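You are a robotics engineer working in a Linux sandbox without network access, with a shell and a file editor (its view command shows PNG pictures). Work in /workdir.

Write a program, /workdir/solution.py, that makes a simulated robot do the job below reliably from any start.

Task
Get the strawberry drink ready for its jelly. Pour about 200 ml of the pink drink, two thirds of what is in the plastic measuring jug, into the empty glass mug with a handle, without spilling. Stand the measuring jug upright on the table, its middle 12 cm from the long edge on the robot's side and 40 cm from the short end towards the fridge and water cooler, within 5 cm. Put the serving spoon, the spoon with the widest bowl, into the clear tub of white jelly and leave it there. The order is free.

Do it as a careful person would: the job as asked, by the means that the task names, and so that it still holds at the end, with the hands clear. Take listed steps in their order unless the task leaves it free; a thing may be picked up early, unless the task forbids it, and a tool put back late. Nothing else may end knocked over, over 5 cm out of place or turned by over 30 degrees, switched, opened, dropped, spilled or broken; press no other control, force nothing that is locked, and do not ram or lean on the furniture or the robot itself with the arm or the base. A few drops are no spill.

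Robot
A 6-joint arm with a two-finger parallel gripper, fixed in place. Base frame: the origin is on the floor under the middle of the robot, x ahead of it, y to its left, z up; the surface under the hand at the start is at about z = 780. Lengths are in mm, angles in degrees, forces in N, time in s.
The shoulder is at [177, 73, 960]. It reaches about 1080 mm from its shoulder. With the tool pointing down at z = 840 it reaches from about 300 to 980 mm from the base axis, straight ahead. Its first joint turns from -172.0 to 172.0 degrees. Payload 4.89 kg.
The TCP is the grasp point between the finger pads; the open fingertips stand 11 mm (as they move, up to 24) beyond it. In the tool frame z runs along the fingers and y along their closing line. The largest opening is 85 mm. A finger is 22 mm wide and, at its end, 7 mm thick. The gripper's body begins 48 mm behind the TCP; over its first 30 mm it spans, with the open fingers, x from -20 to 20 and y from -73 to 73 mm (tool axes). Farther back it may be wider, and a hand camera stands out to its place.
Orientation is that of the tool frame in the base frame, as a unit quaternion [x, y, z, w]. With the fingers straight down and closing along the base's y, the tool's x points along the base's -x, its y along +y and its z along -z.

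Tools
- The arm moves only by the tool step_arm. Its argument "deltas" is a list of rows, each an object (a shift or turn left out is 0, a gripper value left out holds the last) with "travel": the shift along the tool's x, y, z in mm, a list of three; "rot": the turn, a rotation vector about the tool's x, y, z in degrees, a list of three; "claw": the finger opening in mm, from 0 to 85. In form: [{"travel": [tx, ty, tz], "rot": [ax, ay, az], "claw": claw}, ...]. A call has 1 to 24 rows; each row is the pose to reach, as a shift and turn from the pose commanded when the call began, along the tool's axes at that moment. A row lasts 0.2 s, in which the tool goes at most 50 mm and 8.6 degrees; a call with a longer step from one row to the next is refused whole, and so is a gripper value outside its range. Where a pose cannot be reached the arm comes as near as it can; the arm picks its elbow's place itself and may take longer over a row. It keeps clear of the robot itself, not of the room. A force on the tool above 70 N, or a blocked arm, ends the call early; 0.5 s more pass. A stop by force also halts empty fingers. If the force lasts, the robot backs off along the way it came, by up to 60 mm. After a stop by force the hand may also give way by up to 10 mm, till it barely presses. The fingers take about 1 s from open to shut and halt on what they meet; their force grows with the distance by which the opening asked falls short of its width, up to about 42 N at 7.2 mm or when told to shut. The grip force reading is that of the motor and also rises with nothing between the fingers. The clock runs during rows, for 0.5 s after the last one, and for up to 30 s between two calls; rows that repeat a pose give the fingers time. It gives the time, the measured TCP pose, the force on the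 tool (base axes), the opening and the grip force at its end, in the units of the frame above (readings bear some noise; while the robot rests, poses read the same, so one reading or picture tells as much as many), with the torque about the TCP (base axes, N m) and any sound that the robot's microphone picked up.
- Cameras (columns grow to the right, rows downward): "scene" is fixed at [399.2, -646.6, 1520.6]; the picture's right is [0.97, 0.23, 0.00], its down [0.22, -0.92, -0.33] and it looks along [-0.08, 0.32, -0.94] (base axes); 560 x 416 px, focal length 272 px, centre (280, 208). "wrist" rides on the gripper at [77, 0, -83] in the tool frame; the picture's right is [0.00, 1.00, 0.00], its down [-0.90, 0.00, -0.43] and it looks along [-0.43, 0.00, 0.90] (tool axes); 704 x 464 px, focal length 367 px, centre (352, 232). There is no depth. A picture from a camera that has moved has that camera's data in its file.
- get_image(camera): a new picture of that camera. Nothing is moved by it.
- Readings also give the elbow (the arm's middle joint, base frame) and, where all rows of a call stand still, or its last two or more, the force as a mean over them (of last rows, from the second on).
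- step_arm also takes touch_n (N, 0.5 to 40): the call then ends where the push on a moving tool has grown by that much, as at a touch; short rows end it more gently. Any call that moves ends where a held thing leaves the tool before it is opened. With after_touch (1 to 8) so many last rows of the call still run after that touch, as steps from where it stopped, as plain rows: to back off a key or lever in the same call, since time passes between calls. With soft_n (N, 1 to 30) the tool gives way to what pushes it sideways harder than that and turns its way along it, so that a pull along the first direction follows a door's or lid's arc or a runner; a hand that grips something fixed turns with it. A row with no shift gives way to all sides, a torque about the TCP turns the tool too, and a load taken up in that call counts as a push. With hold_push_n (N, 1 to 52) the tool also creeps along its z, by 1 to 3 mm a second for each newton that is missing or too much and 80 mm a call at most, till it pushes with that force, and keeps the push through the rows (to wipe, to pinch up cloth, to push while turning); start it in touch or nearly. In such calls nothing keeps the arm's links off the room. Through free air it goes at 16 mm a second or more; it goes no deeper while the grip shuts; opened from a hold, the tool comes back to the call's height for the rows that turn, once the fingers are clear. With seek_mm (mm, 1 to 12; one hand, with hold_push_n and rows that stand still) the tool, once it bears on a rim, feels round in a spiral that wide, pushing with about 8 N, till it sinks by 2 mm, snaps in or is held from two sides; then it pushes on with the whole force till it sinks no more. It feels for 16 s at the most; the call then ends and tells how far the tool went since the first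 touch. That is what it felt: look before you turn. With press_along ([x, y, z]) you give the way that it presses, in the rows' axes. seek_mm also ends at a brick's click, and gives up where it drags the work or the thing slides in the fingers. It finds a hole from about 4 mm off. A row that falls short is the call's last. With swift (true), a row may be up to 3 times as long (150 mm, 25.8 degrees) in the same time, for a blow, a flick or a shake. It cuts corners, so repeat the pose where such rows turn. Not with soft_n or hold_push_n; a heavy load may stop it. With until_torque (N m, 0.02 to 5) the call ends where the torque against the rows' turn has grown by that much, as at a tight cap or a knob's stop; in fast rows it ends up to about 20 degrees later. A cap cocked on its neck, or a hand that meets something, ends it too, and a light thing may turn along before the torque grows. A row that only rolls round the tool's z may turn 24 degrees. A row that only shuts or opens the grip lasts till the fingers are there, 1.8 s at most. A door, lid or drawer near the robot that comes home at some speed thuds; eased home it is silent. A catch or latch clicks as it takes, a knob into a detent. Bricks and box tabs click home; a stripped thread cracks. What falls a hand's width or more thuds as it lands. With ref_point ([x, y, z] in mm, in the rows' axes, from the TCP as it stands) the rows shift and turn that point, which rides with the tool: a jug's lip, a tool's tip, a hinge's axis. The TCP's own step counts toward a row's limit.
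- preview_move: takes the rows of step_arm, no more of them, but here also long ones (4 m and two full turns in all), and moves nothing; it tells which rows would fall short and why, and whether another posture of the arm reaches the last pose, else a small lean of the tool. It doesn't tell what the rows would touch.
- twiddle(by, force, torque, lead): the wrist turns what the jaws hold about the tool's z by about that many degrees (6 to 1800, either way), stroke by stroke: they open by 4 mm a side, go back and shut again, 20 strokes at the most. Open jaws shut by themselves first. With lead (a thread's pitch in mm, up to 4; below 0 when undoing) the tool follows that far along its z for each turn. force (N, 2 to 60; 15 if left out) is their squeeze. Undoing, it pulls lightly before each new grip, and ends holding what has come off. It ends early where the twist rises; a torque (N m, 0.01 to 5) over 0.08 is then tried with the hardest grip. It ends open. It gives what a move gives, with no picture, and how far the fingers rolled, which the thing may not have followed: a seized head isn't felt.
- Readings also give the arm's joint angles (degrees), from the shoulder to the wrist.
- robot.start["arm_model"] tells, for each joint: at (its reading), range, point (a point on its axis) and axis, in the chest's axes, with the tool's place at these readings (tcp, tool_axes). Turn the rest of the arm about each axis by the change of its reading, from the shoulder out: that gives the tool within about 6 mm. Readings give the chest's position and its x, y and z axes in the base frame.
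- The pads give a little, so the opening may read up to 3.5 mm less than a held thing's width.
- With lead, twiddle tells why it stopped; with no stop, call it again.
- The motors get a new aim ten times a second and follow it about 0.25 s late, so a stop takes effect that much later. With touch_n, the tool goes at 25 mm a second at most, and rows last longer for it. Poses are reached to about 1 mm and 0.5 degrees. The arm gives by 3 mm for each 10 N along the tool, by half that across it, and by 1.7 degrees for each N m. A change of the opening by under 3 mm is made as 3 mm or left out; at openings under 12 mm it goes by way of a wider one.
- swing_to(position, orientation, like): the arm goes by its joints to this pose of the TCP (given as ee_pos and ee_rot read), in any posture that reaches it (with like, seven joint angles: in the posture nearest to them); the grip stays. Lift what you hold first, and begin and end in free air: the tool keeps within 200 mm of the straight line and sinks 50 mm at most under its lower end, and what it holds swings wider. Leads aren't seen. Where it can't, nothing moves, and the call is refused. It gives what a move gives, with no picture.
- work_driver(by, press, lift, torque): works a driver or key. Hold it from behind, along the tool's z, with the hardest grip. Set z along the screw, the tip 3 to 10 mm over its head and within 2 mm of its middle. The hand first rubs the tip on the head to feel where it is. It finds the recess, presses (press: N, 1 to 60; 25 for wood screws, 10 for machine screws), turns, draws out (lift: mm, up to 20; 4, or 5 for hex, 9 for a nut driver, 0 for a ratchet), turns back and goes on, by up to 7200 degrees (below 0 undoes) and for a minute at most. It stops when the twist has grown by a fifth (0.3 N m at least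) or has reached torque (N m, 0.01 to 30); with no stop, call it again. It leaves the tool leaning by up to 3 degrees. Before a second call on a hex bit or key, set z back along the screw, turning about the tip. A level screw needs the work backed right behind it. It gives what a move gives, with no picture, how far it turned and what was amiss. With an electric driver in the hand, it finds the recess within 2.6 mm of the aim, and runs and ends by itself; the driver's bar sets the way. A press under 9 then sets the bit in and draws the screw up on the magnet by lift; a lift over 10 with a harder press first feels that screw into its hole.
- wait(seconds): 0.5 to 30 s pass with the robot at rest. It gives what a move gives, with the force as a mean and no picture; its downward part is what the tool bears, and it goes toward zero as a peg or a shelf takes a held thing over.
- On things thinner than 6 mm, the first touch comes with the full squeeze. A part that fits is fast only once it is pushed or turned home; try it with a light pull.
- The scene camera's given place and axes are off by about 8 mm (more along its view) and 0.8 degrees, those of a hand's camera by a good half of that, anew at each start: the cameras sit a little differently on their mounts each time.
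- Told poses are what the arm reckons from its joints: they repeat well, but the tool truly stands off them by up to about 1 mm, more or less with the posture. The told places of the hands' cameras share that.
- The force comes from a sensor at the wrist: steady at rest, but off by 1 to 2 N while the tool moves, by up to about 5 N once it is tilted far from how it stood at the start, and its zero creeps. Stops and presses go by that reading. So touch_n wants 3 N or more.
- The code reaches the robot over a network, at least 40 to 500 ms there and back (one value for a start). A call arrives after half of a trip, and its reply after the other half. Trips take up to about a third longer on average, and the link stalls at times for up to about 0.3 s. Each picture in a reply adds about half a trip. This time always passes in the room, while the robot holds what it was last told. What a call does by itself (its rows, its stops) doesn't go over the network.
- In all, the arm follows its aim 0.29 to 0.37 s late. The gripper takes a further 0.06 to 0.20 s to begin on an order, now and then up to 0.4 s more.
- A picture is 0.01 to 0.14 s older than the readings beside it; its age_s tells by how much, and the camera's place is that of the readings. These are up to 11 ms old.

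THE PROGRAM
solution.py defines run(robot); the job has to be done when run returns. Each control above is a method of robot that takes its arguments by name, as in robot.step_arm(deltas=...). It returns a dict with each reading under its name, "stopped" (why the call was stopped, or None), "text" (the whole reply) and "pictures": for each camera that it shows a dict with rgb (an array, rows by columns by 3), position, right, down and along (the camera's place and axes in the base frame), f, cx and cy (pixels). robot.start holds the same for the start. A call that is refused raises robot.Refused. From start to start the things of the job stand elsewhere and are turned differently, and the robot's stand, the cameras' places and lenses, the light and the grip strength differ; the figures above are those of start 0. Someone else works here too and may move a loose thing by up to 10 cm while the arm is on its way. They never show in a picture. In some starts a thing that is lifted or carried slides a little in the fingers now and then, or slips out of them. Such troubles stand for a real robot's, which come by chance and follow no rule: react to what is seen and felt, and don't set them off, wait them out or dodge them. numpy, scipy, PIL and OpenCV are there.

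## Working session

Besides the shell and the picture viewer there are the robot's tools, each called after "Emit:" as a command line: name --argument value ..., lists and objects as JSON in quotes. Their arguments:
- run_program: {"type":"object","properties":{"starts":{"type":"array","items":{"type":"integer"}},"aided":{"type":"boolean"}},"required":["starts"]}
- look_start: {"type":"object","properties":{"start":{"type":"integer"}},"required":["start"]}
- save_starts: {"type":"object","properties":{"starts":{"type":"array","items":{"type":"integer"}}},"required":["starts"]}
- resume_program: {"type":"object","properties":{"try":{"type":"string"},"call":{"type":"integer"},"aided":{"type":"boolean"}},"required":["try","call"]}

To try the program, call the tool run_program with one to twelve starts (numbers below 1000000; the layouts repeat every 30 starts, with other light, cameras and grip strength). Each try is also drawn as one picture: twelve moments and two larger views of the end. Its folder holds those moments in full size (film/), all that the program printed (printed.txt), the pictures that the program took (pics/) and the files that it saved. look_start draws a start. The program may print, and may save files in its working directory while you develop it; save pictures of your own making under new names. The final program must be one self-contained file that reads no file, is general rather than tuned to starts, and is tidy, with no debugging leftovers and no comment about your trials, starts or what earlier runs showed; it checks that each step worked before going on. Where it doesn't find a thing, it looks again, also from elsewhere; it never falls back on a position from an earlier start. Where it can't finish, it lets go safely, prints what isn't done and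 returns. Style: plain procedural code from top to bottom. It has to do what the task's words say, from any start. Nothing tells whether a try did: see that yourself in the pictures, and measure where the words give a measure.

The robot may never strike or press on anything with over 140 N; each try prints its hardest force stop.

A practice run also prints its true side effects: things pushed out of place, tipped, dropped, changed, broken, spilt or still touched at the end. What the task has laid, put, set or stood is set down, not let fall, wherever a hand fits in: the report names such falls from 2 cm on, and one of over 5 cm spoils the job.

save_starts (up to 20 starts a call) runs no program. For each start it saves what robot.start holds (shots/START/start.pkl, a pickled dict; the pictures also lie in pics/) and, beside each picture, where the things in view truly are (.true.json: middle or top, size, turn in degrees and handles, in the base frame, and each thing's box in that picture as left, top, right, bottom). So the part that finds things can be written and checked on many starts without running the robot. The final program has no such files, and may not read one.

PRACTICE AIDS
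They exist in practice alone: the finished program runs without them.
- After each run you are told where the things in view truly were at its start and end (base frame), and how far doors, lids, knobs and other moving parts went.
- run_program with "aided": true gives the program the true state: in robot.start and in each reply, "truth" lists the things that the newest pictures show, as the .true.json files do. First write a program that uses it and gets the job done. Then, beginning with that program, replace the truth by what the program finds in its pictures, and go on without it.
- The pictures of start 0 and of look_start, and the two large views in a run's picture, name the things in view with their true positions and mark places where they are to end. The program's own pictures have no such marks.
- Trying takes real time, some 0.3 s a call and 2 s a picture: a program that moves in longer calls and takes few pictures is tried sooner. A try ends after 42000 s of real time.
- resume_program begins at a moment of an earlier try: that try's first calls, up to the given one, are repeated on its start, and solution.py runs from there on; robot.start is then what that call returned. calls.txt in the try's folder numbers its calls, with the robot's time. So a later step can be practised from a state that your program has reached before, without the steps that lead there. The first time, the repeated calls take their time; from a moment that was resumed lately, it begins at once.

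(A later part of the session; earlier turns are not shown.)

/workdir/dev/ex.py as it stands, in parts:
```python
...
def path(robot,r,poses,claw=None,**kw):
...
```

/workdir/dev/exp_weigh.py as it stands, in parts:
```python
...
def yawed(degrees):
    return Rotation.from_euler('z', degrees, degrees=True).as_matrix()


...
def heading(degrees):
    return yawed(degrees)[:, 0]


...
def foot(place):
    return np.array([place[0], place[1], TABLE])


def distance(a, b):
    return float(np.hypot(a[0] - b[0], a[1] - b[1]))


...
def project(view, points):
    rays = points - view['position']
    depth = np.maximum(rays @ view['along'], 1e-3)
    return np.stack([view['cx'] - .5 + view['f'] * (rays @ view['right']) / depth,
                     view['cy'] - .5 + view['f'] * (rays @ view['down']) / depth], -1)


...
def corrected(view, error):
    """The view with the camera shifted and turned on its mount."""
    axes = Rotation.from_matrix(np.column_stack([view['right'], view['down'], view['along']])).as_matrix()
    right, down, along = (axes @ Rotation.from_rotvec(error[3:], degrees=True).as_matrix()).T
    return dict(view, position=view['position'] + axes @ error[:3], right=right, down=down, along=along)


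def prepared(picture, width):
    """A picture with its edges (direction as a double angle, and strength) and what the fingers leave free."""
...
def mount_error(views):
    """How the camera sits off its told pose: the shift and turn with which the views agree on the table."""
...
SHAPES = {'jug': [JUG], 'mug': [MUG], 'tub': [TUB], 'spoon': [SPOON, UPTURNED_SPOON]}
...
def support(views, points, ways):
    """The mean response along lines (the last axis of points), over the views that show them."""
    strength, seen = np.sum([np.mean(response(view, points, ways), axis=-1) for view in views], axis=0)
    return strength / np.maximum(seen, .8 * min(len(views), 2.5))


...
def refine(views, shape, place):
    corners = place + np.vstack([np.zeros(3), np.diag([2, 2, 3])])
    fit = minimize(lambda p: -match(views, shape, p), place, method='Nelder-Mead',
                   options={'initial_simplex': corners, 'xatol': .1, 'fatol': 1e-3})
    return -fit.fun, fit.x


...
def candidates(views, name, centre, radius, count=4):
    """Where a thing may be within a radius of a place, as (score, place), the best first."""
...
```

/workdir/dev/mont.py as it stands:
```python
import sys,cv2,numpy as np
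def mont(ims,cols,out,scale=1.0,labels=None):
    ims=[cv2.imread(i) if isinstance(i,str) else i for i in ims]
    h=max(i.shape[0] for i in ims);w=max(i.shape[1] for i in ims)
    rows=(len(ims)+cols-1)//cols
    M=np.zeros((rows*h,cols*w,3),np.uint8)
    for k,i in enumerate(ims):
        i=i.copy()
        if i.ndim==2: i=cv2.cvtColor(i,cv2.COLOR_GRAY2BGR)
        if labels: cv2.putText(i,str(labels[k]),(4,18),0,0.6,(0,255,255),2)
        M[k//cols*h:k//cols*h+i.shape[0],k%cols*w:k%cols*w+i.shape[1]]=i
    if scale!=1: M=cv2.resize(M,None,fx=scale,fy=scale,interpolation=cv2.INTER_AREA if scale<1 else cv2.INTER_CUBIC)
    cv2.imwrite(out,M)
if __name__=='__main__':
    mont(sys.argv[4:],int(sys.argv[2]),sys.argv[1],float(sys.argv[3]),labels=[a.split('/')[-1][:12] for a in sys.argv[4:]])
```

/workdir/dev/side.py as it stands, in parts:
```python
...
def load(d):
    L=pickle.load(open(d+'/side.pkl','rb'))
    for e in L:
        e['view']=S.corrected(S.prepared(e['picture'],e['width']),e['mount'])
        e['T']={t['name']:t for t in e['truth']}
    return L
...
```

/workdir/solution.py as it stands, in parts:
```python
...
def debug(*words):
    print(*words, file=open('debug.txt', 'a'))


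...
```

```bash
cd /workdir; ls runs | tr '\n' ' '; echo; ls runs/046_start13 runs/046_start13/pics; cat runs/046_start13/debug.txt; cat dev/summ.py; cat dev/side.py; cat dev/margins.py; cat dev/ds.py
```

```text
002_start0 003_start0 004_start0 005_start1 006_start0 006_start1 007_start0 007_start1 008_start1 008_start2 008_start3 008_start4 008_start5 008_start6 009_start1 009_start4 010_start1 010_start2 010_start3 010_start5 011_start0 011_start4 012_start0 013_start0 014_start0 015_start0 016_start0 017_start0 018_start0 019_start0 020_start0 021_start0 022_start0 023_start0 025_start30 025_start31 025_start32 025_start33 025_start35 025_start37 025_start38 025_start40 025_start42 025_start45 025_start47 025_start49 026_start0 027_start0 027_start2 027_start8 028_start1 028_start2 029_start0 030_start0 030_start1 030_start15 030_start2 031_start0 032_start1 033_start2 034_start0 034_start2 034_start8 035_start2 036_start8 037_start1 037_start10 037_start15 037_start2 038_start10 039_start10 040_start15 041_start10 042_start11 042_start12 042_start3 042_start4 042_start5 042_start6 042_start7 042_start9 043_start6 044_start11 045_start9 046_start13 046_start14 046_start16 046_start17 046_start18 046_start19 
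runs/046_start13:
calls.txt
debug.txt
film
film.png
pics
printed.txt
solution.py

runs/046_start13/pics:
000_scene.json
000_scene.png
000_wrist.json
000_wrist.png
002_wrist.json
002_wrist.png
005_wrist.json
005_wrist.png
008_wrist.json
008_wrist.png
010_wrist.json
010_wrist.png
013_wrist.json
013_wrist.png
015_wrist.json
015_wrist.png
018_wrist.json
018_wrist.png
022_wrist.json
022_wrist.png
025_wrist.json
025_wrist.png
027_wrist.json
027_wrist.png
030_wrist.json
030_wrist.png
033_wrist.json
033_wrist.png
035_wrist.json
035_wrist.png
038_wrist.json
038_wrist.png
040_wrist.json
040_wrist.png
044_wrist.json
044_wrist.png
062_wrist.json
062_wrist.png
065_wrist.json
065_wrist.png
067_wrist.json
067_wrist.png
070_wrist.json
070_wrist.png
072_wrist.json
072_wrist.png
075_wrist.json
075_wrist.png
077_wrist.json
077_wrist.png
080_wrist.json
080_wrist.png
082_wrist.json
082_wrist.png
085_wrist.json
085_wrist.png
087_wrist.json
087_wrist.png
090_wrist.json
090_wrist.png
092_wrist.json
092_wrist.png
096_wrist.json
096_wrist.png
103_wrist.json
103_wrist.png
114_wrist.json
114_wrist.png
116_wrist.json
116_wrist.png
118_wrist.json
118_wrist.png
121_wrist.json
121_wrist.png
124_wrist.json
124_wrist.png
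139_wrist.json
139_wrist.png
141_wrist.json
141_wrist.png
144_wrist.json
144_wrist.png
146_wrist.json
146_wrist.png
151_wrist.json
151_wrist.png
160_wrist.json
160_wrist.png
162_wrist.json
162_wrist.png
169_wrist.json
169_wrist.png
190_wrist.json
190_wrist.png
195_wrist.json
195_wrist.png
198_wrist.json
198_wrist.png
200_wrist.json
200_wrist.png
202_wrist.json
202_wrist.png
goal [ 694.3 -184.7 -135.2] mount [1.6, -1.3, 10.5, -0.2, -0.0, -0.2]
survey mug 0.33 [  432. -1018.     4.]
mug/2 t=41 0.42@454,-942,1 0.36
mug/2 t=46 0.44@410,-947,2 0.41
survey tub 0.75 [ 661. -634.  131.]
tub/2 t=56 0.81@660,-633,131 0.51
jelly [np.float64(0.0), np.float64(0.0)]
survey spoon 0.55 [ 279. -629.  108.]
spoon/2 t=74 0.69@278,-630,108 0.23
spoon/1 t=79 0.57@279,-629,108 0.24
TROUBLE 91.9 the arm fell short of a pose
tub/2 t=114 0.80@660,-633,131 0.50
jelly [np.float64(0.0), np.float64(0.0)]
spoon/2 t=121 0.52@297,-716,104 0.25
survey spoon 0.65 [ 296. -720.  106.]
spoon/2 t=167 0.59@297,-718,105 0.32
spoon/1 t=172 0.54@296,-717,106 0.33
tub/1 t=187 0.65@660,-633,131 0.37
tub/2 t=208 0.77@661,-633,131 0.47
jelly [np.float64(2711.25), np.float64(2911.5)]
survey jug 0.68 [ 754. -211.  119.]
jug/2 t=217 0.69@753,-211,119 0.14
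jug/1 t=222 0.55@754,-212,119 0.17
jug/2 t=253 0.69@702,-180,-151 0.15
mug/2 t=262 0.41@398,-947,2 0.40
jug/1 t=274 0.54@702,-179,-151 0.13
gauge 40.95 307.82510610484235
yaws [ 90.  95. 100. 105. 110. 115.]
jug/1 t=280 0.49@708,-182,-148
jug/1 t=281 0.42@706,-182,-150
mug/1 t=298 0.34@388,-957,29
pour to 72.16516729597635 32 10.5 36.9
jug/1 t=352 0.52@703,-181,-151 0.12
gauge 16.2 104.20605366652208
jug/2 t=366 0.67@702,-182,-151 0.14
pink 0.533423662185669 0.5522124767303467
pink 0.532520055770874 0.5483560562133789
import sys,glob,re,collections
for d in sorted(sum((glob.glob(f'/workdir/runs/{p}*') for p in sys.argv[1:]),[])):
    try:L=open(d+'/debug.txt').read().split('\n')
    except FileNotFoundError: continue
    sc=collections.defaultdict(list);g=[];o=[]
    for l in L:
        m=re.match(r'(\w+/\d) t=\d+ ?([\d.]*)',l)
        if m: sc[m[1]].append(float(m[2] or 0))
        elif l.startswith('gauge'): g.append(round(float(l.split()[2])))
        elif l.startswith('pour'): o.append(l.split()[-2:])
        elif l.startswith('yaws'): o.append(l[5:].replace('. ',' ').replace('  ',' '))
    print(d.split('/')[-1],' '.join(f'{k}:{min(v):.2f}x{len(v)}' for k,v in sorted(sc.items())),g,o)
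import sys,pickle,glob;sys.path.insert(0,'/workdir/dev');sys.path.insert(0,'/workdir')
import numpy as np,cv2,solution as S
from mont import mont
def load(d):
    L=pickle.load(open(d+'/side.pkl','rb'))
    for e in L:
        e['view']=S.corrected(S.prepared(e['picture'],e['width']),e['mount'])
        e['T']={t['name']:t for t in e['truth']}
    return L
def bgr(e):return e['picture']['rgb'][...,::-1].copy()
def draw(im,v,P,c=(0,255,0)):
    for u in S.project(v,np.array(P,float)):
        if abs(u).max()<3000: cv2.circle(im,tuple(np.round(u*8).astype(int).tolist()),6,c,-1,cv2.LINE_AA,3)
def true_place(e):
    t=e['T']['measuring jug'];return np.r_[(np.array(t['centre'])-16.5*S.heading(t['yaw']))[:2],t['yaw']]
import sys,glob,re,numpy as np
for d in sorted(sum((glob.glob(f'/workdir/runs/{p}*') for p in sys.argv[1:]),[])):
    try:L=open(d+'/debug.txt').read().split('\n')
    except FileNotFoundError: continue
    R=[(m[1],np.array([float(m[2]),float(m[3])])) if m else (l.split(' ')[0],None) for l in L for m in [re.match(r'(\w+/\d) t=\d+ [\d.]*@(-?\d+),(-?\d+)',l)]]
    for i,(k,p) in enumerate(R):
        if k=='yaws' and R[i+3][1] is not None:
            mug=[q for kk,q in R[:i] if kk=='mug/2'][-1];top=[q for kk,q in R[:i] if kk=='jug/2'][-1];side=R[i-2][1]
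            print(d[-11:],'side-top',side-top,'gaps',[round(np.linalg.norm(R[i+j][1]-side),1) for j in (1,2)],'mug',round(np.linalg.norm(R[i+3][1]-mug),1))
from cal import *
import pickle,time,os
def loadrun(d):
    log,T=pickle.load(open(d+'/data.pkl','rb'))
    ps=[]
    for tag,p,po,t in log:
        q={k:(np.array(v,float) if isinstance(v,(list,tuple)) else v) for k,v in p.items()};q['tag']=tag;q['pose']=po;ps.append(q)
    return ps,T
RUNS=sorted(glob.glob('/workdir/runs/025_*'))
def at(T,n):
    t=T[n];c=np.array(t['centre'])-{'measuring jug':16.5,'glass mug':24}.get(n,0)*hv(t['yaw']);c[2]=780;return c,t['yaw']
def calibrated(d):
    ps,T=loadrun(d);x=np.load(d+'/x.npy');return [corr(p,x) for p in ps],T
if __name__=='__main__':
  for d in RUNS:
    ps,T=loadrun(d)
    t=time.time();M=matches(ps[:5]);a=solve(ps[:5],M);t1=time.time()-t
    M2=matches(ps);b=solve(ps,M2);c=solve(ps,M2,9)
    np.save(d+'/x.npy',b[0])
    print(d[-2:],len(M),np.round(a[0],2),np.round(a[1:],2),round(t1,1),'|',len(M2),np.round(b[0],2),np.round(b[2],2),np.round(c[0][6:],2))
```

```bash
cd /workdir; P=runs/046_start13/pics; python3 dev/mont.py view/a.png 3 0.75 $P/002_wrist.png $P/005_wrist.png $P/008_wrist.png $P/010_wrist.png $P/013_wrist.png $P/015_wrist.png $P/018_wrist.png $P/022_wrist.png $P/025_wrist.png; sed -n 1,60p runs/046_start13/calls.txt | cut -c1-200
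```

```text
1 5.0 s step_arm
2 5.1 s get_image
3 8.6 s step_arm
4 8.7 s get_image
5 11.7 s step_arm
6 11.8 s get_image
7 15.3 s step_arm
8 15.4 s get_image
9 18.3 s step_arm
10 18.4 s get_image
11 21.9 s step_arm
12 22.1 s get_image
13 25.1 s step_arm
14 25.2 s get_image
15 33.1 s step_arm
16 37.4 s step_arm
17 37.5 s get_image
18 41.2 s step_arm
19 41.3 s get_image
20 42.7 s step_arm
21 42.8 s get_image
22 46.5 s step_arm
23 46.6 s get_image
24 52.0 s step_arm
25 52.1 s get_image
26 55.9 s step_arm
27 56.0 s get_image
28 69.9 s step_arm
29 70.0 s get_image
30 73.7 s step_arm
31 73.8 s get_image
32 77.2 s step_arm
33 79.2 s step_arm
34 79.3 s get_image
35 81.9 s step_arm
36 87.5 s step_arm
37 89.1 s step_arm
38 91.9 s step_arm
39 92.9 s step_arm
40 97.1 s step_arm
41 98.7 s step_arm
42 99.8 s step_arm
43 101.4 s step_arm
44 103.6 s step_arm
45 105.4 s step_arm
46 107.0 s step_arm
47 110.2 s step_arm
48 110.4 s get_image
49 114.1 s step_arm
50 114.2 s get_image
51 117.5 s step_arm
52 117.6 s get_image
53 121.3 s step_arm
54 121.4 s get_image
55 125.5 s step_arm
56 125.6 s get_image
57 128.9 s step_arm
58 129.0 s get_image
59 133.3 s step_arm
60 133.4 s get_image
```

View /workdir/view/a.png

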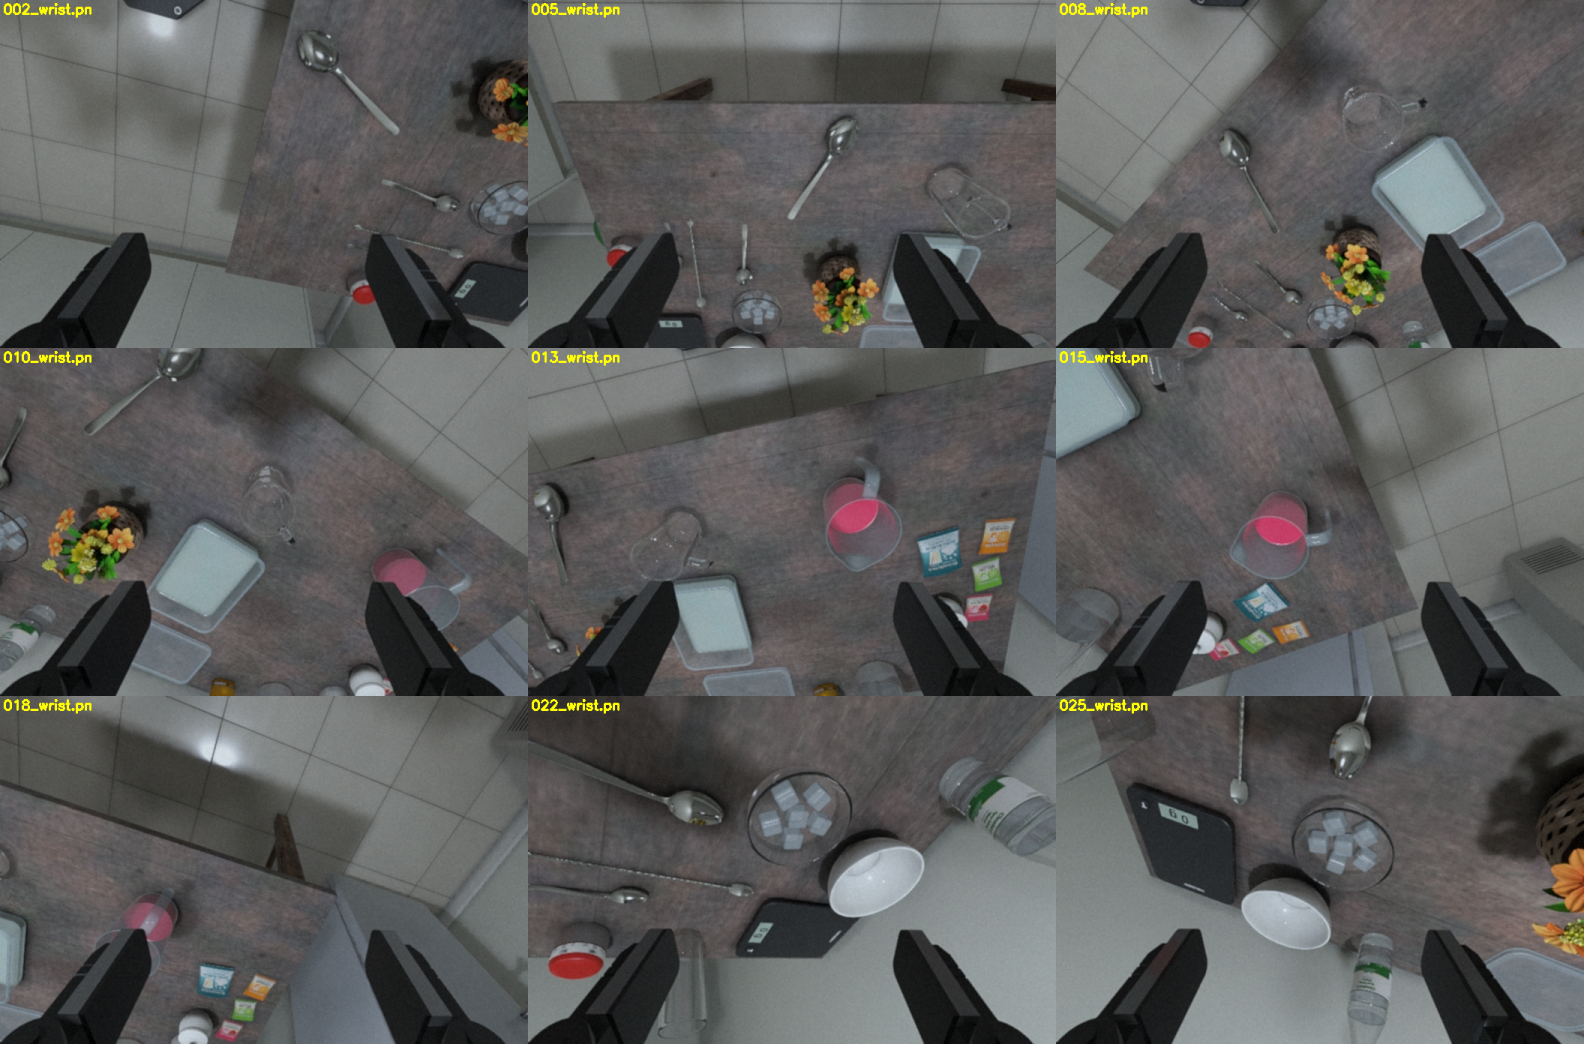

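```bash
cd /workdir; ls shots | tr '\n' ' '; echo; ls shots/13 shots/13/pics 2>/dev/null; python3 - <<'E'
import json,glob
for s in range(20):
    fs=glob.glob(f'shots/{s}/**/*scene*.true.json',recursive=True)
    if not fs: print(s,'none');continue
    T=json.load(open(fs[0]))
    L=T if isinstance(T,list) else T.get('things',T)
    for t in L:
        if 'mug' in t['name']: print(s,t)
E
cat runs/046_start13/printed.txt | cut -c1-300; nproc
```

```text
0 1 10 11 12 13 14 15 16 17 18 19 2 3 4 5 6 7 8 9 
shots/13:
pics
start.pkl

shots/13/pics:
000_scene.json
000_scene.png
000_scene.true.json
000_wrist.json
000_wrist.png
000_wrist.true.json
0 {'name': 'glass mug', 'centre': [525.0, -467.0, 846.0], 'size': [137.0, 88.0, 132.0], 'yaw': 59.0, 'tilt': 0, 'foot_top_z': [780.0, 912.0], 'box': [323, 224, 372, 273]}
1 {'name': 'glass mug', 'centre': [510.0, -283.0, 846.0], 'size': [137.0, 88.0, 132.0], 'yaw': -34.0, 'tilt': 0, 'foot_top_z': [780.0, 912.0], 'box': [257, 143, 292, 179]}
2 {'name': 'glass mug', 'centre': [410.0, -359.0, 846.0], 'size': [137.0, 88.0, 132.0], 'yaw': 44.0, 'tilt': 0, 'foot_top_z': [780.0, 912.0], 'box': [287, 155, 315, 198]}
3 {'name': 'glass mug', 'centre': [399.0, -482.0, 846.0], 'size': [137.0, 88.0, 132.0], 'yaw': -173.0, 'tilt': 0, 'foot_top_z': [780.0, 912.0], 'box': [286, 116, 321, 156]}
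4 {'name': 'glass mug', 'centre': [480.0, -394.0, 846.0], 'size': [137.0, 88.0, 132.0], 'yaw': 57.0, 'tilt': 0, 'foot_top_z': [780.0, 912.0], 'box': [235, 171, 267, 208]}
5 {'name': 'glass mug', 'centre': [435.0, -395.0, 846.0], 'size': [137.0, 88.0, 132.0], 'yaw': 146.0, 'tilt': 0, 'foot_top_z': [780.0, 912.0], 'box': [200, 168, 237, 206]}
6 {'name': 'glass mug', 'centre': [500.0, -423.0, 846.0], 'size': [137.0, 88.0, 132.0], 'yaw': -122.0, 'tilt': 0, 'foot_top_z': [780.0, 912.0], 'box': [316, 206, 359, 247]}
7 {'name': 'glass mug', 'centre': [382.0, -485.0, 846.0], 'size': [137.0, 88.0, 132.0], 'yaw': -64.0, 'tilt': 0, 'foot_top_z': [780.0, 912.0], 'box': [233, 201, 265, 237]}
8 {'name': 'glass mug', 'centre': [502.0, -394.0, 846.0], 'size': [137.0, 88.0, 132.0], 'yaw': -61.0, 'tilt': 0, 'foot_top_z': [780.0, 912.0], 'box': [336, 141, 378, 181]}
9 {'name': 'glass mug', 'centre': [412.0, -508.0, 846.0], 'size': [137.0, 88.0, 132.0], 'yaw': -126.0, 'tilt': 0, 'foot_top_z': [780.0, 912.0], 'box': [296, 215, 338, 243]}
10 {'name': 'glass mug', 'centre': [328.0, -448.0, 846.0], 'size': [137.0, 88.0, 132.0], 'yaw': -116.0, 'tilt': 0, 'foot_top_z': [780.0, 912.0], 'box': [170, 189, 223, 232]}
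11 {'name': 'glass mug', 'centre': [463.0, -497.0, 846.0], 'size': [137.0, 88.0, 132.0], 'yaw': 146.0, 'tilt': 0, 'foot_top_z': [780.0, 912.0], 'box': [350, 212, 375, 241]}
12 {'name': 'glass mug', 'centre': [478.0, -470.0, 846.0], 'size': [137.0, 88.0, 132.0], 'yaw': 64.0, 'tilt': 0, 'foot_top_z': [780.0, 912.0], 'box': [302, 161, 328, 199]}
13 {'name': 'glass mug', 'centre': [519.0, -445.0, 846.0], 'size': [137.0, 88.0, 132.0], 'yaw': 19.0, 'tilt': 0, 'foot_top_z': [780.0, 912.0], 'box': [327, 240, 369, 275]}
14 {'name': 'glass mug', 'centre': [457.0, -514.0, 846.0], 'size': [137.0, 88.0, 132.0], 'yaw': -62.0, 'tilt': 0, 'foot_top_z': [780.0, 912.0], 'box': [232, 182, 265, 218]}
15 {'name': 'glass mug', 'centre': [499.0, -540.0, 846.0], 'size': [137.0, 88.0, 132.0], 'yaw': -38.0, 'tilt': 0, 'foot_top_z': [780.0, 912.0], 'box': [272, 241, 303, 286]}
16 {'name': 'glass mug', 'centre': [318.0, -468.0, 846.0], 'size': [137.0, 88.0, 132.0], 'yaw': -68.0, 'tilt': 0, 'foot_top_z': [780.0, 912.0], 'box': [255, 193, 284, 240]}
17 {'name': 'glass mug', 'centre': [322.0, -493.0, 846.0], 'size': [137.0, 88.0, 132.0], 'yaw': -28.0, 'tilt': 0, 'foot_top_z': [780.0, 912.0], 'box': [290, 201, 327, 254]}
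18 {'name': 'glass mug', 'centre': [416.0, -501.0, 846.0], 'size': [137.0, 88.0, 132.0], 'yaw': 132.0, 'tilt': 0, 'foot_top_z': [780.0, 912.0], 'box': [343, 249, 367, 283]}
19 {'name': 'glass mug', 'centre': [294.0, -507.0, 846.0], 'size': [137.0, 88.0, 132.0], 'yaw': -66.0, 'tilt': 0, 'foot_top_z': [780.0, 912.0], 'box': [276, 203, 312, 235]}
put_spoon_in_tub: the arm fell short of a pose
Not done: the drink was not seen in the mug.
2
```

```bash
cd /workdir; cat runs/046_start13/pics/002_wrist.json; cat > dev/mugds.py <<'E'
import sys,glob,json,re,os,pickle
sys.path.insert(0,'/workdir');sys.path.insert(0,'/workdir/dev')
import numpy as np,cv2,solution as S
from PIL import Image
RUNS=[d for p in ('034','037','042','046') for d in sorted(glob.glob(f'/workdir/runs/{p}_*'))]
def truth(d,name='glass mug',off=24):
    s=int(d.split('start')[-1])%30
    T=json.load(open(f'/workdir/shots/{s}/pics/000_scene.true.json'))
    L=T if isinstance(T,list) else T.get('things',T)
    t=[t for t in L if t['name']==name][0]
    return np.r_[(np.array(t['centre'])-off*S.heading(t['yaw']))[:2],t['yaw']]
def mount(d):
    for l in open(d+'/debug.txt'):
        if 'mount' in l: return np.array(eval(l.split('mount')[1]))
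def pics(d): return sorted(glob.glob(d+'/pics/*_wrist.png'))[1:]
def load(f,m,w=85):
    p=json.load(open(f[:-4]+'.json'));p['rgb']=np.array(Image.open(f).convert('RGB'))
    v=S.corrected(S.prepared(p,w),m);v['rgb']=p['rgb'];v['file']=f;return v
def draw(im,v,P,c=(0,255,0),k=1):
    for u in S.project(v,np.array(P,float)):
        if abs(u).max()<3000: cv2.circle(im,tuple(np.round(((u+.5)*k-.5)*8).astype(int).tolist()),6,c,-1,cv2.LINE_AA,3)
def crop(v,pt,half=130,k=2,over=None):
    im=cv2.resize(v['rgb'][...,::-1].copy(),None,fx=k,fy=k,interpolation=cv2.INTER_CUBIC)
    if over is not None: draw(im,v,over,k=k)
    u=S.project(v,np.array([pt]))[0]*k
    return cv2.getRectSubPix(im,(2*half*k,2*half*k),tuple(map(float,u)))
E
python3 - <<'E'
import sys;sys.path.insert(0,'/workdir/dev')
from mugds import *
ims=[]
for d in RUNS[7:15:2]+RUNS[16:20]:
    m=mount(d);t=truth(d);P=pics(d)
    v=load(P[7],m)
    c=crop(v,S.foot(t)+66*S.UP,125,2);cv2.putText(c,d[-11:],(5,20),0,.6,(0,255,255),2);ims.append(c)
cv2.imwrite('view/a.png',np.vstack([np.hstack(ims[:4]),np.hstack(ims[4:8])]))
print([d[-11:] for d in RUNS],[mount(d) is None for d in RUNS])
E
```

```text
{"position": [180.5, -477.7, 1320.8], "right": [0.8562, -0.5167, -0.0038], "down": [-0.4648, -0.7732, 0.4313], "along": [-0.2257, -0.3674, -0.9022], "f": 367.2, "cx": 352.0, "cy": 232.0, "age_s": 0.083}Traceback (most recent call last):
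  File "<stdin>", line 9, in <module>
  File "/workdir/dev/mugds.py", line 13, in mount
    for l in open(d+'/debug.txt'):
             ~~~~^^^^^^^^^^^^^^^^
FileNotFoundError: [Errno 2] No such file or directory: '/workdir/runs/034_start0/debug.txt'
```

View /workdir/view/a.png

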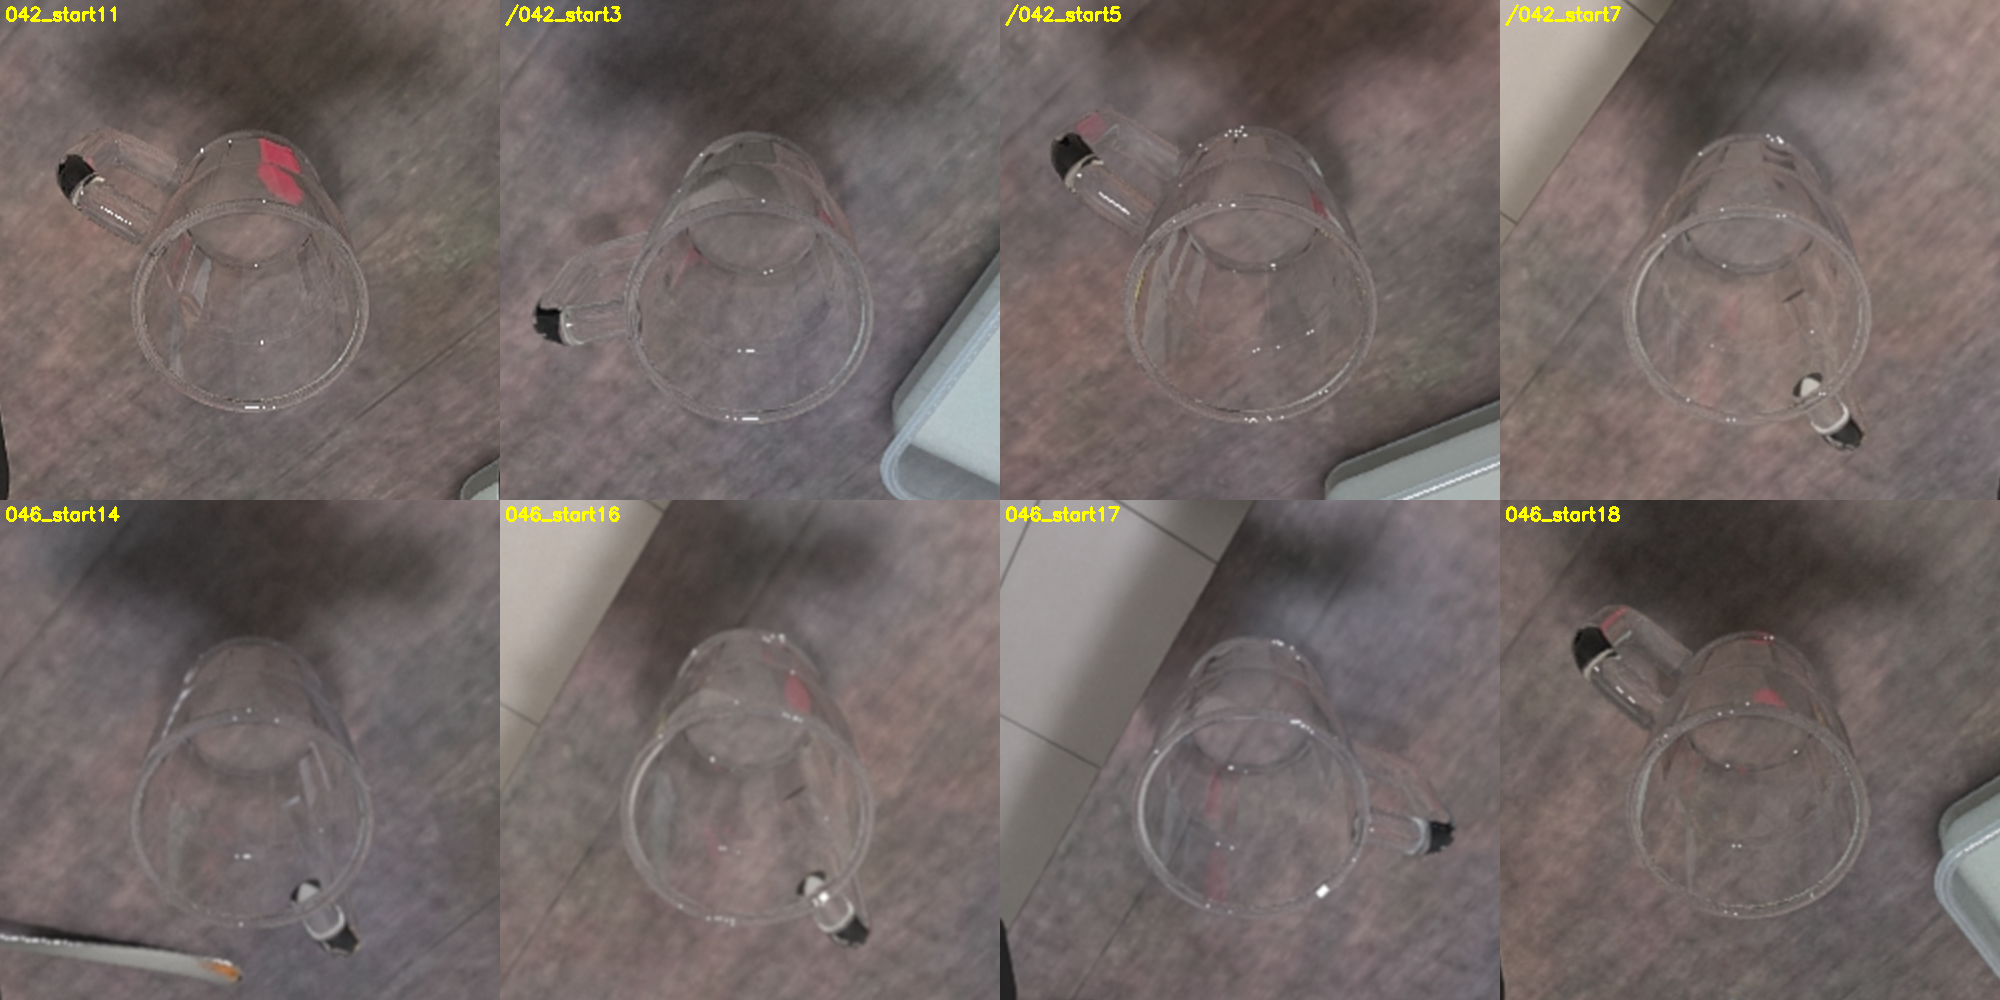

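```bash
cd /workdir; cat >> dev/mugds.py <<'E'
def dataset(d):
    P=pics(d)
    try: m=mount(d)
    except FileNotFoundError: m=None
    if m is None:
        f=d+'/m.npy'
        if not os.path.exists(f):
            V=[load(p,np.zeros(6)) for p in P[:7]];m=np.zeros(6)
            for _ in range(2):
                e=S.mount_error(V);m=m+e;V=[S.corrected(v,e) for v in V]
            np.save(f,m)
        m=np.load(f)
    return [load(p,m) for p in P[:7]],[load(p,m) for p in P[7:9]],truth(d)
E
python3 - <<'E'
import sys;sys.path.insert(0,'/workdir/dev')
from mugds import *
zs=np.arange(0,140,2.);rs=np.arange(20,52,.5)
acc=np.zeros((2,len(zs),len(rs)));n=0
a=np.radians(np.arange(0,360,6));U=np.c_[np.cos(a),np.sin(a),0*a];W=np.c_[-np.sin(a),np.cos(a),0*a]
hx=np.arange(36,100,1.);hy=np.arange(0,14,1.);hz=np.arange(60,135,2.)
hacc=np.zeros((2,len(hz),len(hy)))
for d in RUNS:
    sv,cu,t=dataset(d)
    if 'start13' in d: continue
    s,p=S.refine(cu,S.MUG,t);s2,p2=S.refine(sv,S.MUG,t)
    print(d[-11:],round(s,2),(p-t)[:2].round(1),round(s2,2),(p2-t)[:2].round(1))
    P=S.foot(p)+zs[:,None,None,None]*S.UP+rs[None,:,None,None]*U
    for k,V in enumerate((cu,sv)):
        acc[k]+=S.support(V,P,W)
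        R=S.yawed(t[2])
        for sg in (1,-1):
            Q=np.stack(np.broadcast_arrays(np.arange(48,76,2.)[None,None,:],sg*hy[None,:,None],hz[:,None,None]),-1)@R.T+S.foot(p)
            hacc[k]+=S.support(V,Q,R[:,0])/2
    n+=1
acc/=n;hacc/=n
from scipy.ndimage import maximum_filter
for k in range(2):
    for i,j in np.argwhere((acc[k]==maximum_filter(acc[k],5))&(acc[k]>.08)): print(k,'ring z',zs[i],'r',rs[j],acc[k][i,j].round(2))
    for i,j in np.argwhere((hacc[k]==maximum_filter(hacc[k],5))&(hacc[k]>.08)): print(k,'handle z',hz[i],'y',hy[j],hacc[k][i,j].round(2))
E
```

```text
/034_start0 0.56 [ 3.8 -0.2] 0.44 [ 4.2 -0.3]
/034_start2 0.54 [3.  0.1] 0.53 [ 0.1 -3.6]
/034_start8 0.47 [ 4.6 -0.7] 0.43 [4.8 0.1]
/037_start1 0.55 [1.2 1.8] 0.46 [1.5 1.5]
037_start10 0.5 [ 2.3 -0.8] 0.48 [ 2.3 -0.6]
037_start15 0.52 [ 5.1 -0.1] 0.37 [-0.  2.]
/037_start2 0.54 [ 3.1 -0.1] 0.54 [ 0.3 -3.7]
042_start11 0.56 [1.9 1.8] 0.47 [0.7 0.6]
042_start12 0.58 [ 1.7 -1.6] 0.46 [ 2.1 -1.4]
/042_start3 0.51 [ 2.2 -2.5] 0.44 [ 2.8 -1.9]
/042_start4 0.5 [-1.3 -3.2] 0.42 [ 2.2 -2.2]
/042_start5 0.52 [ 1.9 -1. ] 0.48 [ 3.2 -0.3]
/042_start6 0.53 [ 1.5 -0.9] 0.43 [ 1.8 -1.2]
/042_start7 0.53 [ 1.7 -1.5] 0.43 [ 1.9 -1. ]
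/042_start9 0.55 [ 2.  -0.5] 0.45 [ 1.8 -1.3]
046_start14 0.44 [ 2.7 -3.3] 0.42 [ 3.  -3.7]
046_start16 0.48 [1.8 0.3] 0.43 [2.3 0.2]
046_start17 0.51 [ 3.1 -0.6] 0.47 [ 3. -1.]
046_start18 0.55 [ 1.7 -0.5] 0.44 [1.8 0.1]
046_start19 0.54 [1.3 2.2] 0.44 [0.8 1.1]
0 ring z 0.0 r 39.0 0.3
0 ring z 24.0 r 30.0 0.21
0 ring z 46.0 r 20.0 0.14
0 ring z 46.0 r 34.5 0.14
0 ring z 70.0 r 28.0 0.1
0 ring z 74.0 r 41.5 0.19
0 ring z 88.0 r 34.5 0.19
0 ring z 94.0 r 35.5 0.19
0 ring z 94.0 r 44.0 0.17
0 ring z 132.0 r 43.0 0.53
0 handle z 60.0 y 2.0 0.13
0 handle z 60.0 y 12.0 0.13
0 handle z 74.0 y 3.0 0.11
0 handle z 92.0 y 0.0 0.22
0 handle z 100.0 y 3.0 0.17
0 handle z 110.0 y 8.0 0.23
0 handle z 128.0 y 0.0 0.21
1 ring z 0.0 r 37.5 0.34
1 ring z 0.0 r 48.5 0.14
1 ring z 74.0 r 40.0 0.19
1 ring z 90.0 r 40.5 0.19
1 ring z 132.0 r 43.0 0.44
1 handle z 60.0 y 1.0 0.09
1 handle z 62.0 y 11.0 0.09
1 handle z 100.0 y 2.0 0.17
1 handle z 112.0 y 7.0 0.2
1 handle z 126.0 y 0.0 0.19
```

```bash
cd /workdir; cat > dev/mugvar.py <<'E'
import sys,time;sys.path.insert(0,'/workdir/dev')
from mugds import *
o,arc=S.outline,S.arc
def sect(z,r,n): return [o(arc(0,0,z,r,r,a,a+360/n),sides=[1]) for a in np.arange(n)*360/n]
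base=[o(arc(0,0,0,38,38,0,180))]
VAR={'A':S.MUG,'rim+base':S.MUG+base,'4':sect(132,42.8,4),'4+b':sect(132,42.8,4)+base,'3+b':sect(132,42.8,3)+base,'4+2b':sect(132,42.8,4)+sect(0,38,2)}
middle=np.r_[(S.PIVOT+600*S.heading(-45))[:2],0]
if __name__=='__main__':
  for d in RUNS[int(sys.argv[1])::2]:
    sv,cu,t=dataset(d);out=[]
    for k,sh in VAR.items():
        S.SHAPES['mug']=[sh]
        f=S.candidates(sv,'mug',middle,600,6)
        tr=max([s for s,p in f if S.distance(p,t)<12],default=-S.refine(sv,sh,t)[0]);fa=max([s for s,p in f if S.distance(p,t)>=12],default=0)
        c=t if 'start13' not in d else np.array([432,-1018,0.])
        f=S.candidates(cu,'mug',c+[10,10,0],140)
        tr2=max([s for s,p in f if S.distance(p,t)<12],default=0);fa2=max([s for s,p in f if S.distance(p,t)>=12],default=0)
        out.append(f'{tr*100:3.0f}/{fa*100:2.0f} {tr2*100:2.0f}/{fa2*100:2.0f}')
    print(d[-11:],' | '.join(out),flush=True)
E
echo A rim+base 4 4+b 3+b 4+2b; (OMP_NUM_THREADS=1 python3 dev/mugvar.py 0 & OMP_NUM_THREADS=1 python3 dev/mugvar.py 1; wait) | sort
```

```text
A rim+base 4 4+b 3+b 4+2b
/034_start0  44/31 56/24 |  37/30 39/18 |  44/25 54/ 5 |  41/19 47/ 6 |  40/25 46/13 |  38/16 42/ 0
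/034_start2  54/30 54/20 |  39/26 41/10 |  52/25 53/19 |  44/21 47/12 |  44/24 46/12 |  41/18 43/ 9
/034_start8  43/29 47/27 |  41/29 38/23 |  42/24 46/21 |  41/19 42/15 |  42/28 41/18 |  40/25 37/ 9
/037_start1  46/31 55/29 |  43/26 46/18 |  44/25 54/28 |  43/20 50/18 |  44/26 50/15 |  42/23 47/18
/037_start2  54/30 54/20 |  40/26 42/11 |  53/25 52/19 |  46/21 48/12 |  45/25 47/12 |  42/20 44/ 9
/042_start3  44/28 51/26 |  40/35 40/20 |  44/27 49/22 |  42/25 45/15 |  42/29 44/16 |  41/27 38/ 5
/042_start4  42/36 50/17 |  37/27 39/11 |  41/25 49/10 |  39/25 44/ 7 |  39/26 44/11 |  37/23 40/ 7
/042_start5  48/29 53/28 |  40/36 36/21 |  47/26 52/24 |  44/26 45/22 |  43/30 43/23 |  41/28 40/ 8
/042_start6  43/30 53/19 |  39/34 41/16 |  42/24 50/ 7 |  41/20 46/ 7 |  40/28 45/14 |  37/19 43/ 6
/042_start7  43/34 53/16 |  40/35 39/14 |  43/32 53/15 |  41/27 46/10 |  41/27 45/14 |  40/26 42/13
/042_start9  45/32 55/17 |  41/36 45/14 |  45/30 53/11 |  43/28 49/ 6 |  42/30 49/11 |  41/28 45/ 6
037_start10  48/30 50/25 |  38/31 36/13 |  47/28 48/20 |  43/25 42/15 |  42/25 42/15 |  40/24 38/13
037_start15  43/28 52/24 |  43/37 43/23 |  43/27 51/14 |  43/22 47/14 |  43/28 47/13 |  42/20 44/15
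042_start11  47/29 56/15 |  37/30 38/13 |  48/25 55/ 7 |  43/19 47/ 5 |  42/24 45/11 |  40/21 41/ 4
042_start12  46/35 58/23 |  39/31 40/16 |  46/33 57/20 |  43/32 48/18 |  42/31 47/18 |  41/30 44/15
046_start13  33/33  0/42 |  35/27  0/21 |  33/29  0/39 |  33/21  0/30 |  34/25  0/29 |  33/22  0/22
046_start14  42/32 44/20 |  40/35 39/13 |  42/31 44/12 |  40/24 40/10 |  40/28 39/ 9 |  39/21 38/ 7
046_start16  43/36 48/17 |  37/37 40/10 |  42/33 43/12 |  40/31 44/ 8 |  40/31 42/11 |  38/30 39/ 8
046_start17  47/29 51/21 |  40/26 42/14 |  46/28 49/19 |  43/26 45/13 |  43/26 45/14 |  40/24 43/13
046_start18  44/31 55/23 |  34/34 39/17 |  45/25 54/ 8 |  40/20 48/ 9 |  39/28 46/14 |  37/20 43/ 4
046_start19  44/34 54/18 |  39/26 41/16 |  44/32 53/18 |  42/29 47/16 |  41/29 46/16 |  40/27 44/14
```

```bash
cd /workdir; cat > dev/mugvar2.py <<'E'
import sys,time;sys.path.insert(0,'/workdir/dev')
from mugvar import *
VAR={'4+2b':sect(132,42.8,4)+sect(0,38,2),'6+3b':sect(132,42.8,6)+sect(0,38,3),'6+2b':sect(132,42.8,6)+sect(0,38,2),'4+4b':sect(132,42.8,4)+sect(0,38,4),'8+2b':sect(132,42.8,8)+sect(0,38,2)}
for d in RUNS[int(sys.argv[1])::2]:
    sv,cu,t=dataset(d);out=[]
    for k,sh in VAR.items():
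        S.SHAPES['mug']=[sh]
        t0=time.time()
        f=S.candidates(sv,'mug',middle,600,6);t0=time.time()-t0
        tr=max([s for s,p in f if S.distance(p,t)<12],default=-S.refine(sv,sh,t)[0]);fa,fp=max([(s,tuple(p)) for s,p in f if S.distance(p,t)>=12],default=0)
        c=t if 'start13' not in d else np.array([432,-1018,0.])
        f=S.candidates(cu,'mug',c+[10,10,0],140)
        tr2=max([s for s,p in f if S.distance(p,t)<12],default=0);fa2=max([s for s,p in f if S.distance(p,t)>=12],default=0)
        out.append(f'{tr*100:3.0f}/{fa*100:2.0f} {tr2*100:2.0f}/{fa2*100:2.0f}'+(f' @{fp[0]:4.0f},{fp[1]:5.0f}' if k=='4+2b' else ''))
    print(d[-11:],' | '.join(out),round(t0,1),flush=True)
E
(OMP_NUM_THREADS=1 python3 dev/mugvar2.py 0 & OMP_NUM_THREADS=1 python3 dev/mugvar2.py 1; wait) | sort; python3 - <<'E'
import json
T=json.load(open('/workdir/shots/12/pics/000_scene.true.json'))
L=T if isinstance(T,list) else T.get('things',T)
for t in L: print(t['name'],t['centre'],t['size'])
E
```

```text
/034_start0  38/16 42/ 0 @ 704, -288 |  37/17 41/ 0 |  39/15 44/ 0 |  34/21 33/ 0 |  40/15 46/ 0 5.5
/034_start2  41/18 43/ 9 @ 697, -127 |  41/18 43/ 0 |  43/19 45/ 9 |  38/14 38/ 0 |  44/20 46/11 5.4
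/034_start8  40/25 37/ 9 @ 988, -189 |  40/16 38/11 |  40/18 39/13 |  39/14 35/ 0 |  41/18 39/ 0 5.2
/037_start1  42/23 47/18 @ 983, -186 |  42/17 47/16 |  42/18 47/16 |  42/13 43/14 |  43/19 48/14 5.1
/037_start2  42/20 44/ 9 @ 990, -197 |  42/18 44/ 0 |  44/19 46/10 |  39/14 40/ 0 |  45/20 47/12 5.4
/042_start3  41/27 38/ 5 @ 923, -192 |  41/24 40/ 0 |  41/22 41/ 0 |  39/28 33/ 0 |  42/21 42/ 0 5.5
/042_start4  37/23 40/ 7 @ 674, -286 |  37/17 40/ 0 |  38/21 42/ 0 |  35/14 35/ 5 |  39/19 43/ 0 5.8
/042_start5  41/28 40/ 8 @ 922, -193 |  41/24 40/13 |  43/23 42/15 |  39/29 35/ 7 |  43/20 44/13 5.9
/042_start6  37/19 43/ 6 @ 950, -217 |  38/16 42/ 0 |  38/20 44/ 6 |  36/16 38/ 5 |  39/14 45/ 0 5.1
/042_start7  40/26 42/13 @ 625, -144 |  40/21 40/ 8 |  40/26 43/ 8 |  38/19 37/ 0 |  41/26 44/ 9 5.3
/042_start9  41/28 45/ 6 @ 922, -191 |  41/25 45/ 0 |  42/28 47/ 0 |  40/30 44/ 4 |  42/27 48/ 0 5.3
037_start10  40/24 38/13 @ 490, -354 |  39/14 39/13 |  41/24 40/15 |  37/15 34/ 0 |  42/25 41/14 5.2
037_start15  42/20 44/15 @ 577, -400 |  43/17 44/ 6 |  42/20 45/ 8 |  42/16 41/11 |  43/15 46/10 5.3
042_start11  40/21 41/ 4 @ 799, -195 |  40/20 41/ 0 |  41/19 43/ 0 |  36/23 36/ 0 |  42/18 45/ 0 5.6
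042_start12  41/30 44/15 @ 604, -146 |  41/28 41/ 4 |  42/31 46/10 |  38/24 38/ 6 |  43/30 48/ 4 5.5
046_start13  33/22  0/22 @ 986, -188 |  33/13  0/20 |  33/14  0/25 |  34/24  0/16 |  33/15  0/25 5.2
046_start14  39/21 38/ 7 @ 661, -126 |  39/22 38/ 6 |  39/22 39/ 6 |  39/18 37/ 6 |  39/22 39/ 5 5.7
046_start16  38/30 39/ 8 @ 557, -202 |  37/27 39/ 6 |  39/31 39/ 7 |  35/30 38/ 2 |  38/31 41/ 7 6.2
046_start17  40/24 43/13 @ 555, -303 |  41/19 42/11 |  42/25 43/13 |  38/12 38/12 |  42/24 44/13 5.5
046_start18  37/20 43/ 4 @ 952, -219 |  37/19 42/ 0 |  39/21 45/ 0 |  33/28 38/ 0 |  40/15 46/ 0 5.4
046_start19  40/27 44/14 @ 457, -372 |  40/15 42/ 9 |  41/28 46/15 |  38/19 38/10 |  41/28 46/14 5.1
measuring jug [615.0, -139.0, 852.0] [173.0, 120.0, 145.0]
glass mug [478.0, -470.0, 846.0] [137.0, 88.0, 132.0]Traceback (most recent call last):
  File "<stdin>", line 4, in <module>
KeyError: 'centre'
```

```bash
cd /workdir; cat > dev/mugvar3.py <<'E'
import sys,time;sys.path.insert(0,'/workdir/dev')
from mugvar import *
VAR={'A':S.MUG,'6+3b':sect(132,42.8,6)+sect(0,38,3),'4+2b':sect(132,42.8,4)+sect(0,38,2)}
ims=[]
for d in RUNS[3:]:
    m=mount(d);t=truth(d)
    if 'start13' in d: t=np.array([398,-947,0.])
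    for f in pics(d):
        p=json.load(open(f[:-4]+'.json'))
        if p['along'][2]>-.3 and p['position'][2]>1100:
            v=load(f,m,10);out=[]
            for k,sh in VAR.items():
                S.SHAPES['mug']=[sh]
                c=S.candidates([v],'mug',t,10)
                off=[S.candidates([v],'mug',t+e,10) for e in ([40,0,0],[0,40,0],[-40,0,0],[0,-40,0],[25,25,0],[-25,-25,0],[25,-25,0],[-25,25,0])]
                out.append(f'{c[0][0] if c else 0:.2f} {S.distance(c[0][1],t) if c else 0:4.1f} off {max([o[0][0] for o in off if o],default=0):.2f}')
            print(d[-11:],f[-13:],' | '.join(out))
            if len(ims)<3 or 'start13' in d:
                im=v['rgb'][...,::-1].copy();draw(im,v,np.vstack([q for q,_ in VAR['6+3b']])+S.foot(t));ims.append(im)
cv2.imwrite('view/a.png',np.vstack([np.hstack(ims[:2]),np.hstack(ims[2:4])]))
E
python3 dev/mugvar3.py
```

```text
Traceback (most recent call last):
  File "/workdir/dev/mugvar3.py", line 6, in <module>
    m=mount(d);t=truth(d)
  File "/workdir/dev/mugds.py", line 13, in mount
    for l in open(d+'/debug.txt'):
             ~~~~^^^^^^^^^^^^^^^^
FileNotFoundError: [Errno 2] No such file or directory: '/workdir/runs/037_start1/debug.txt'
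```

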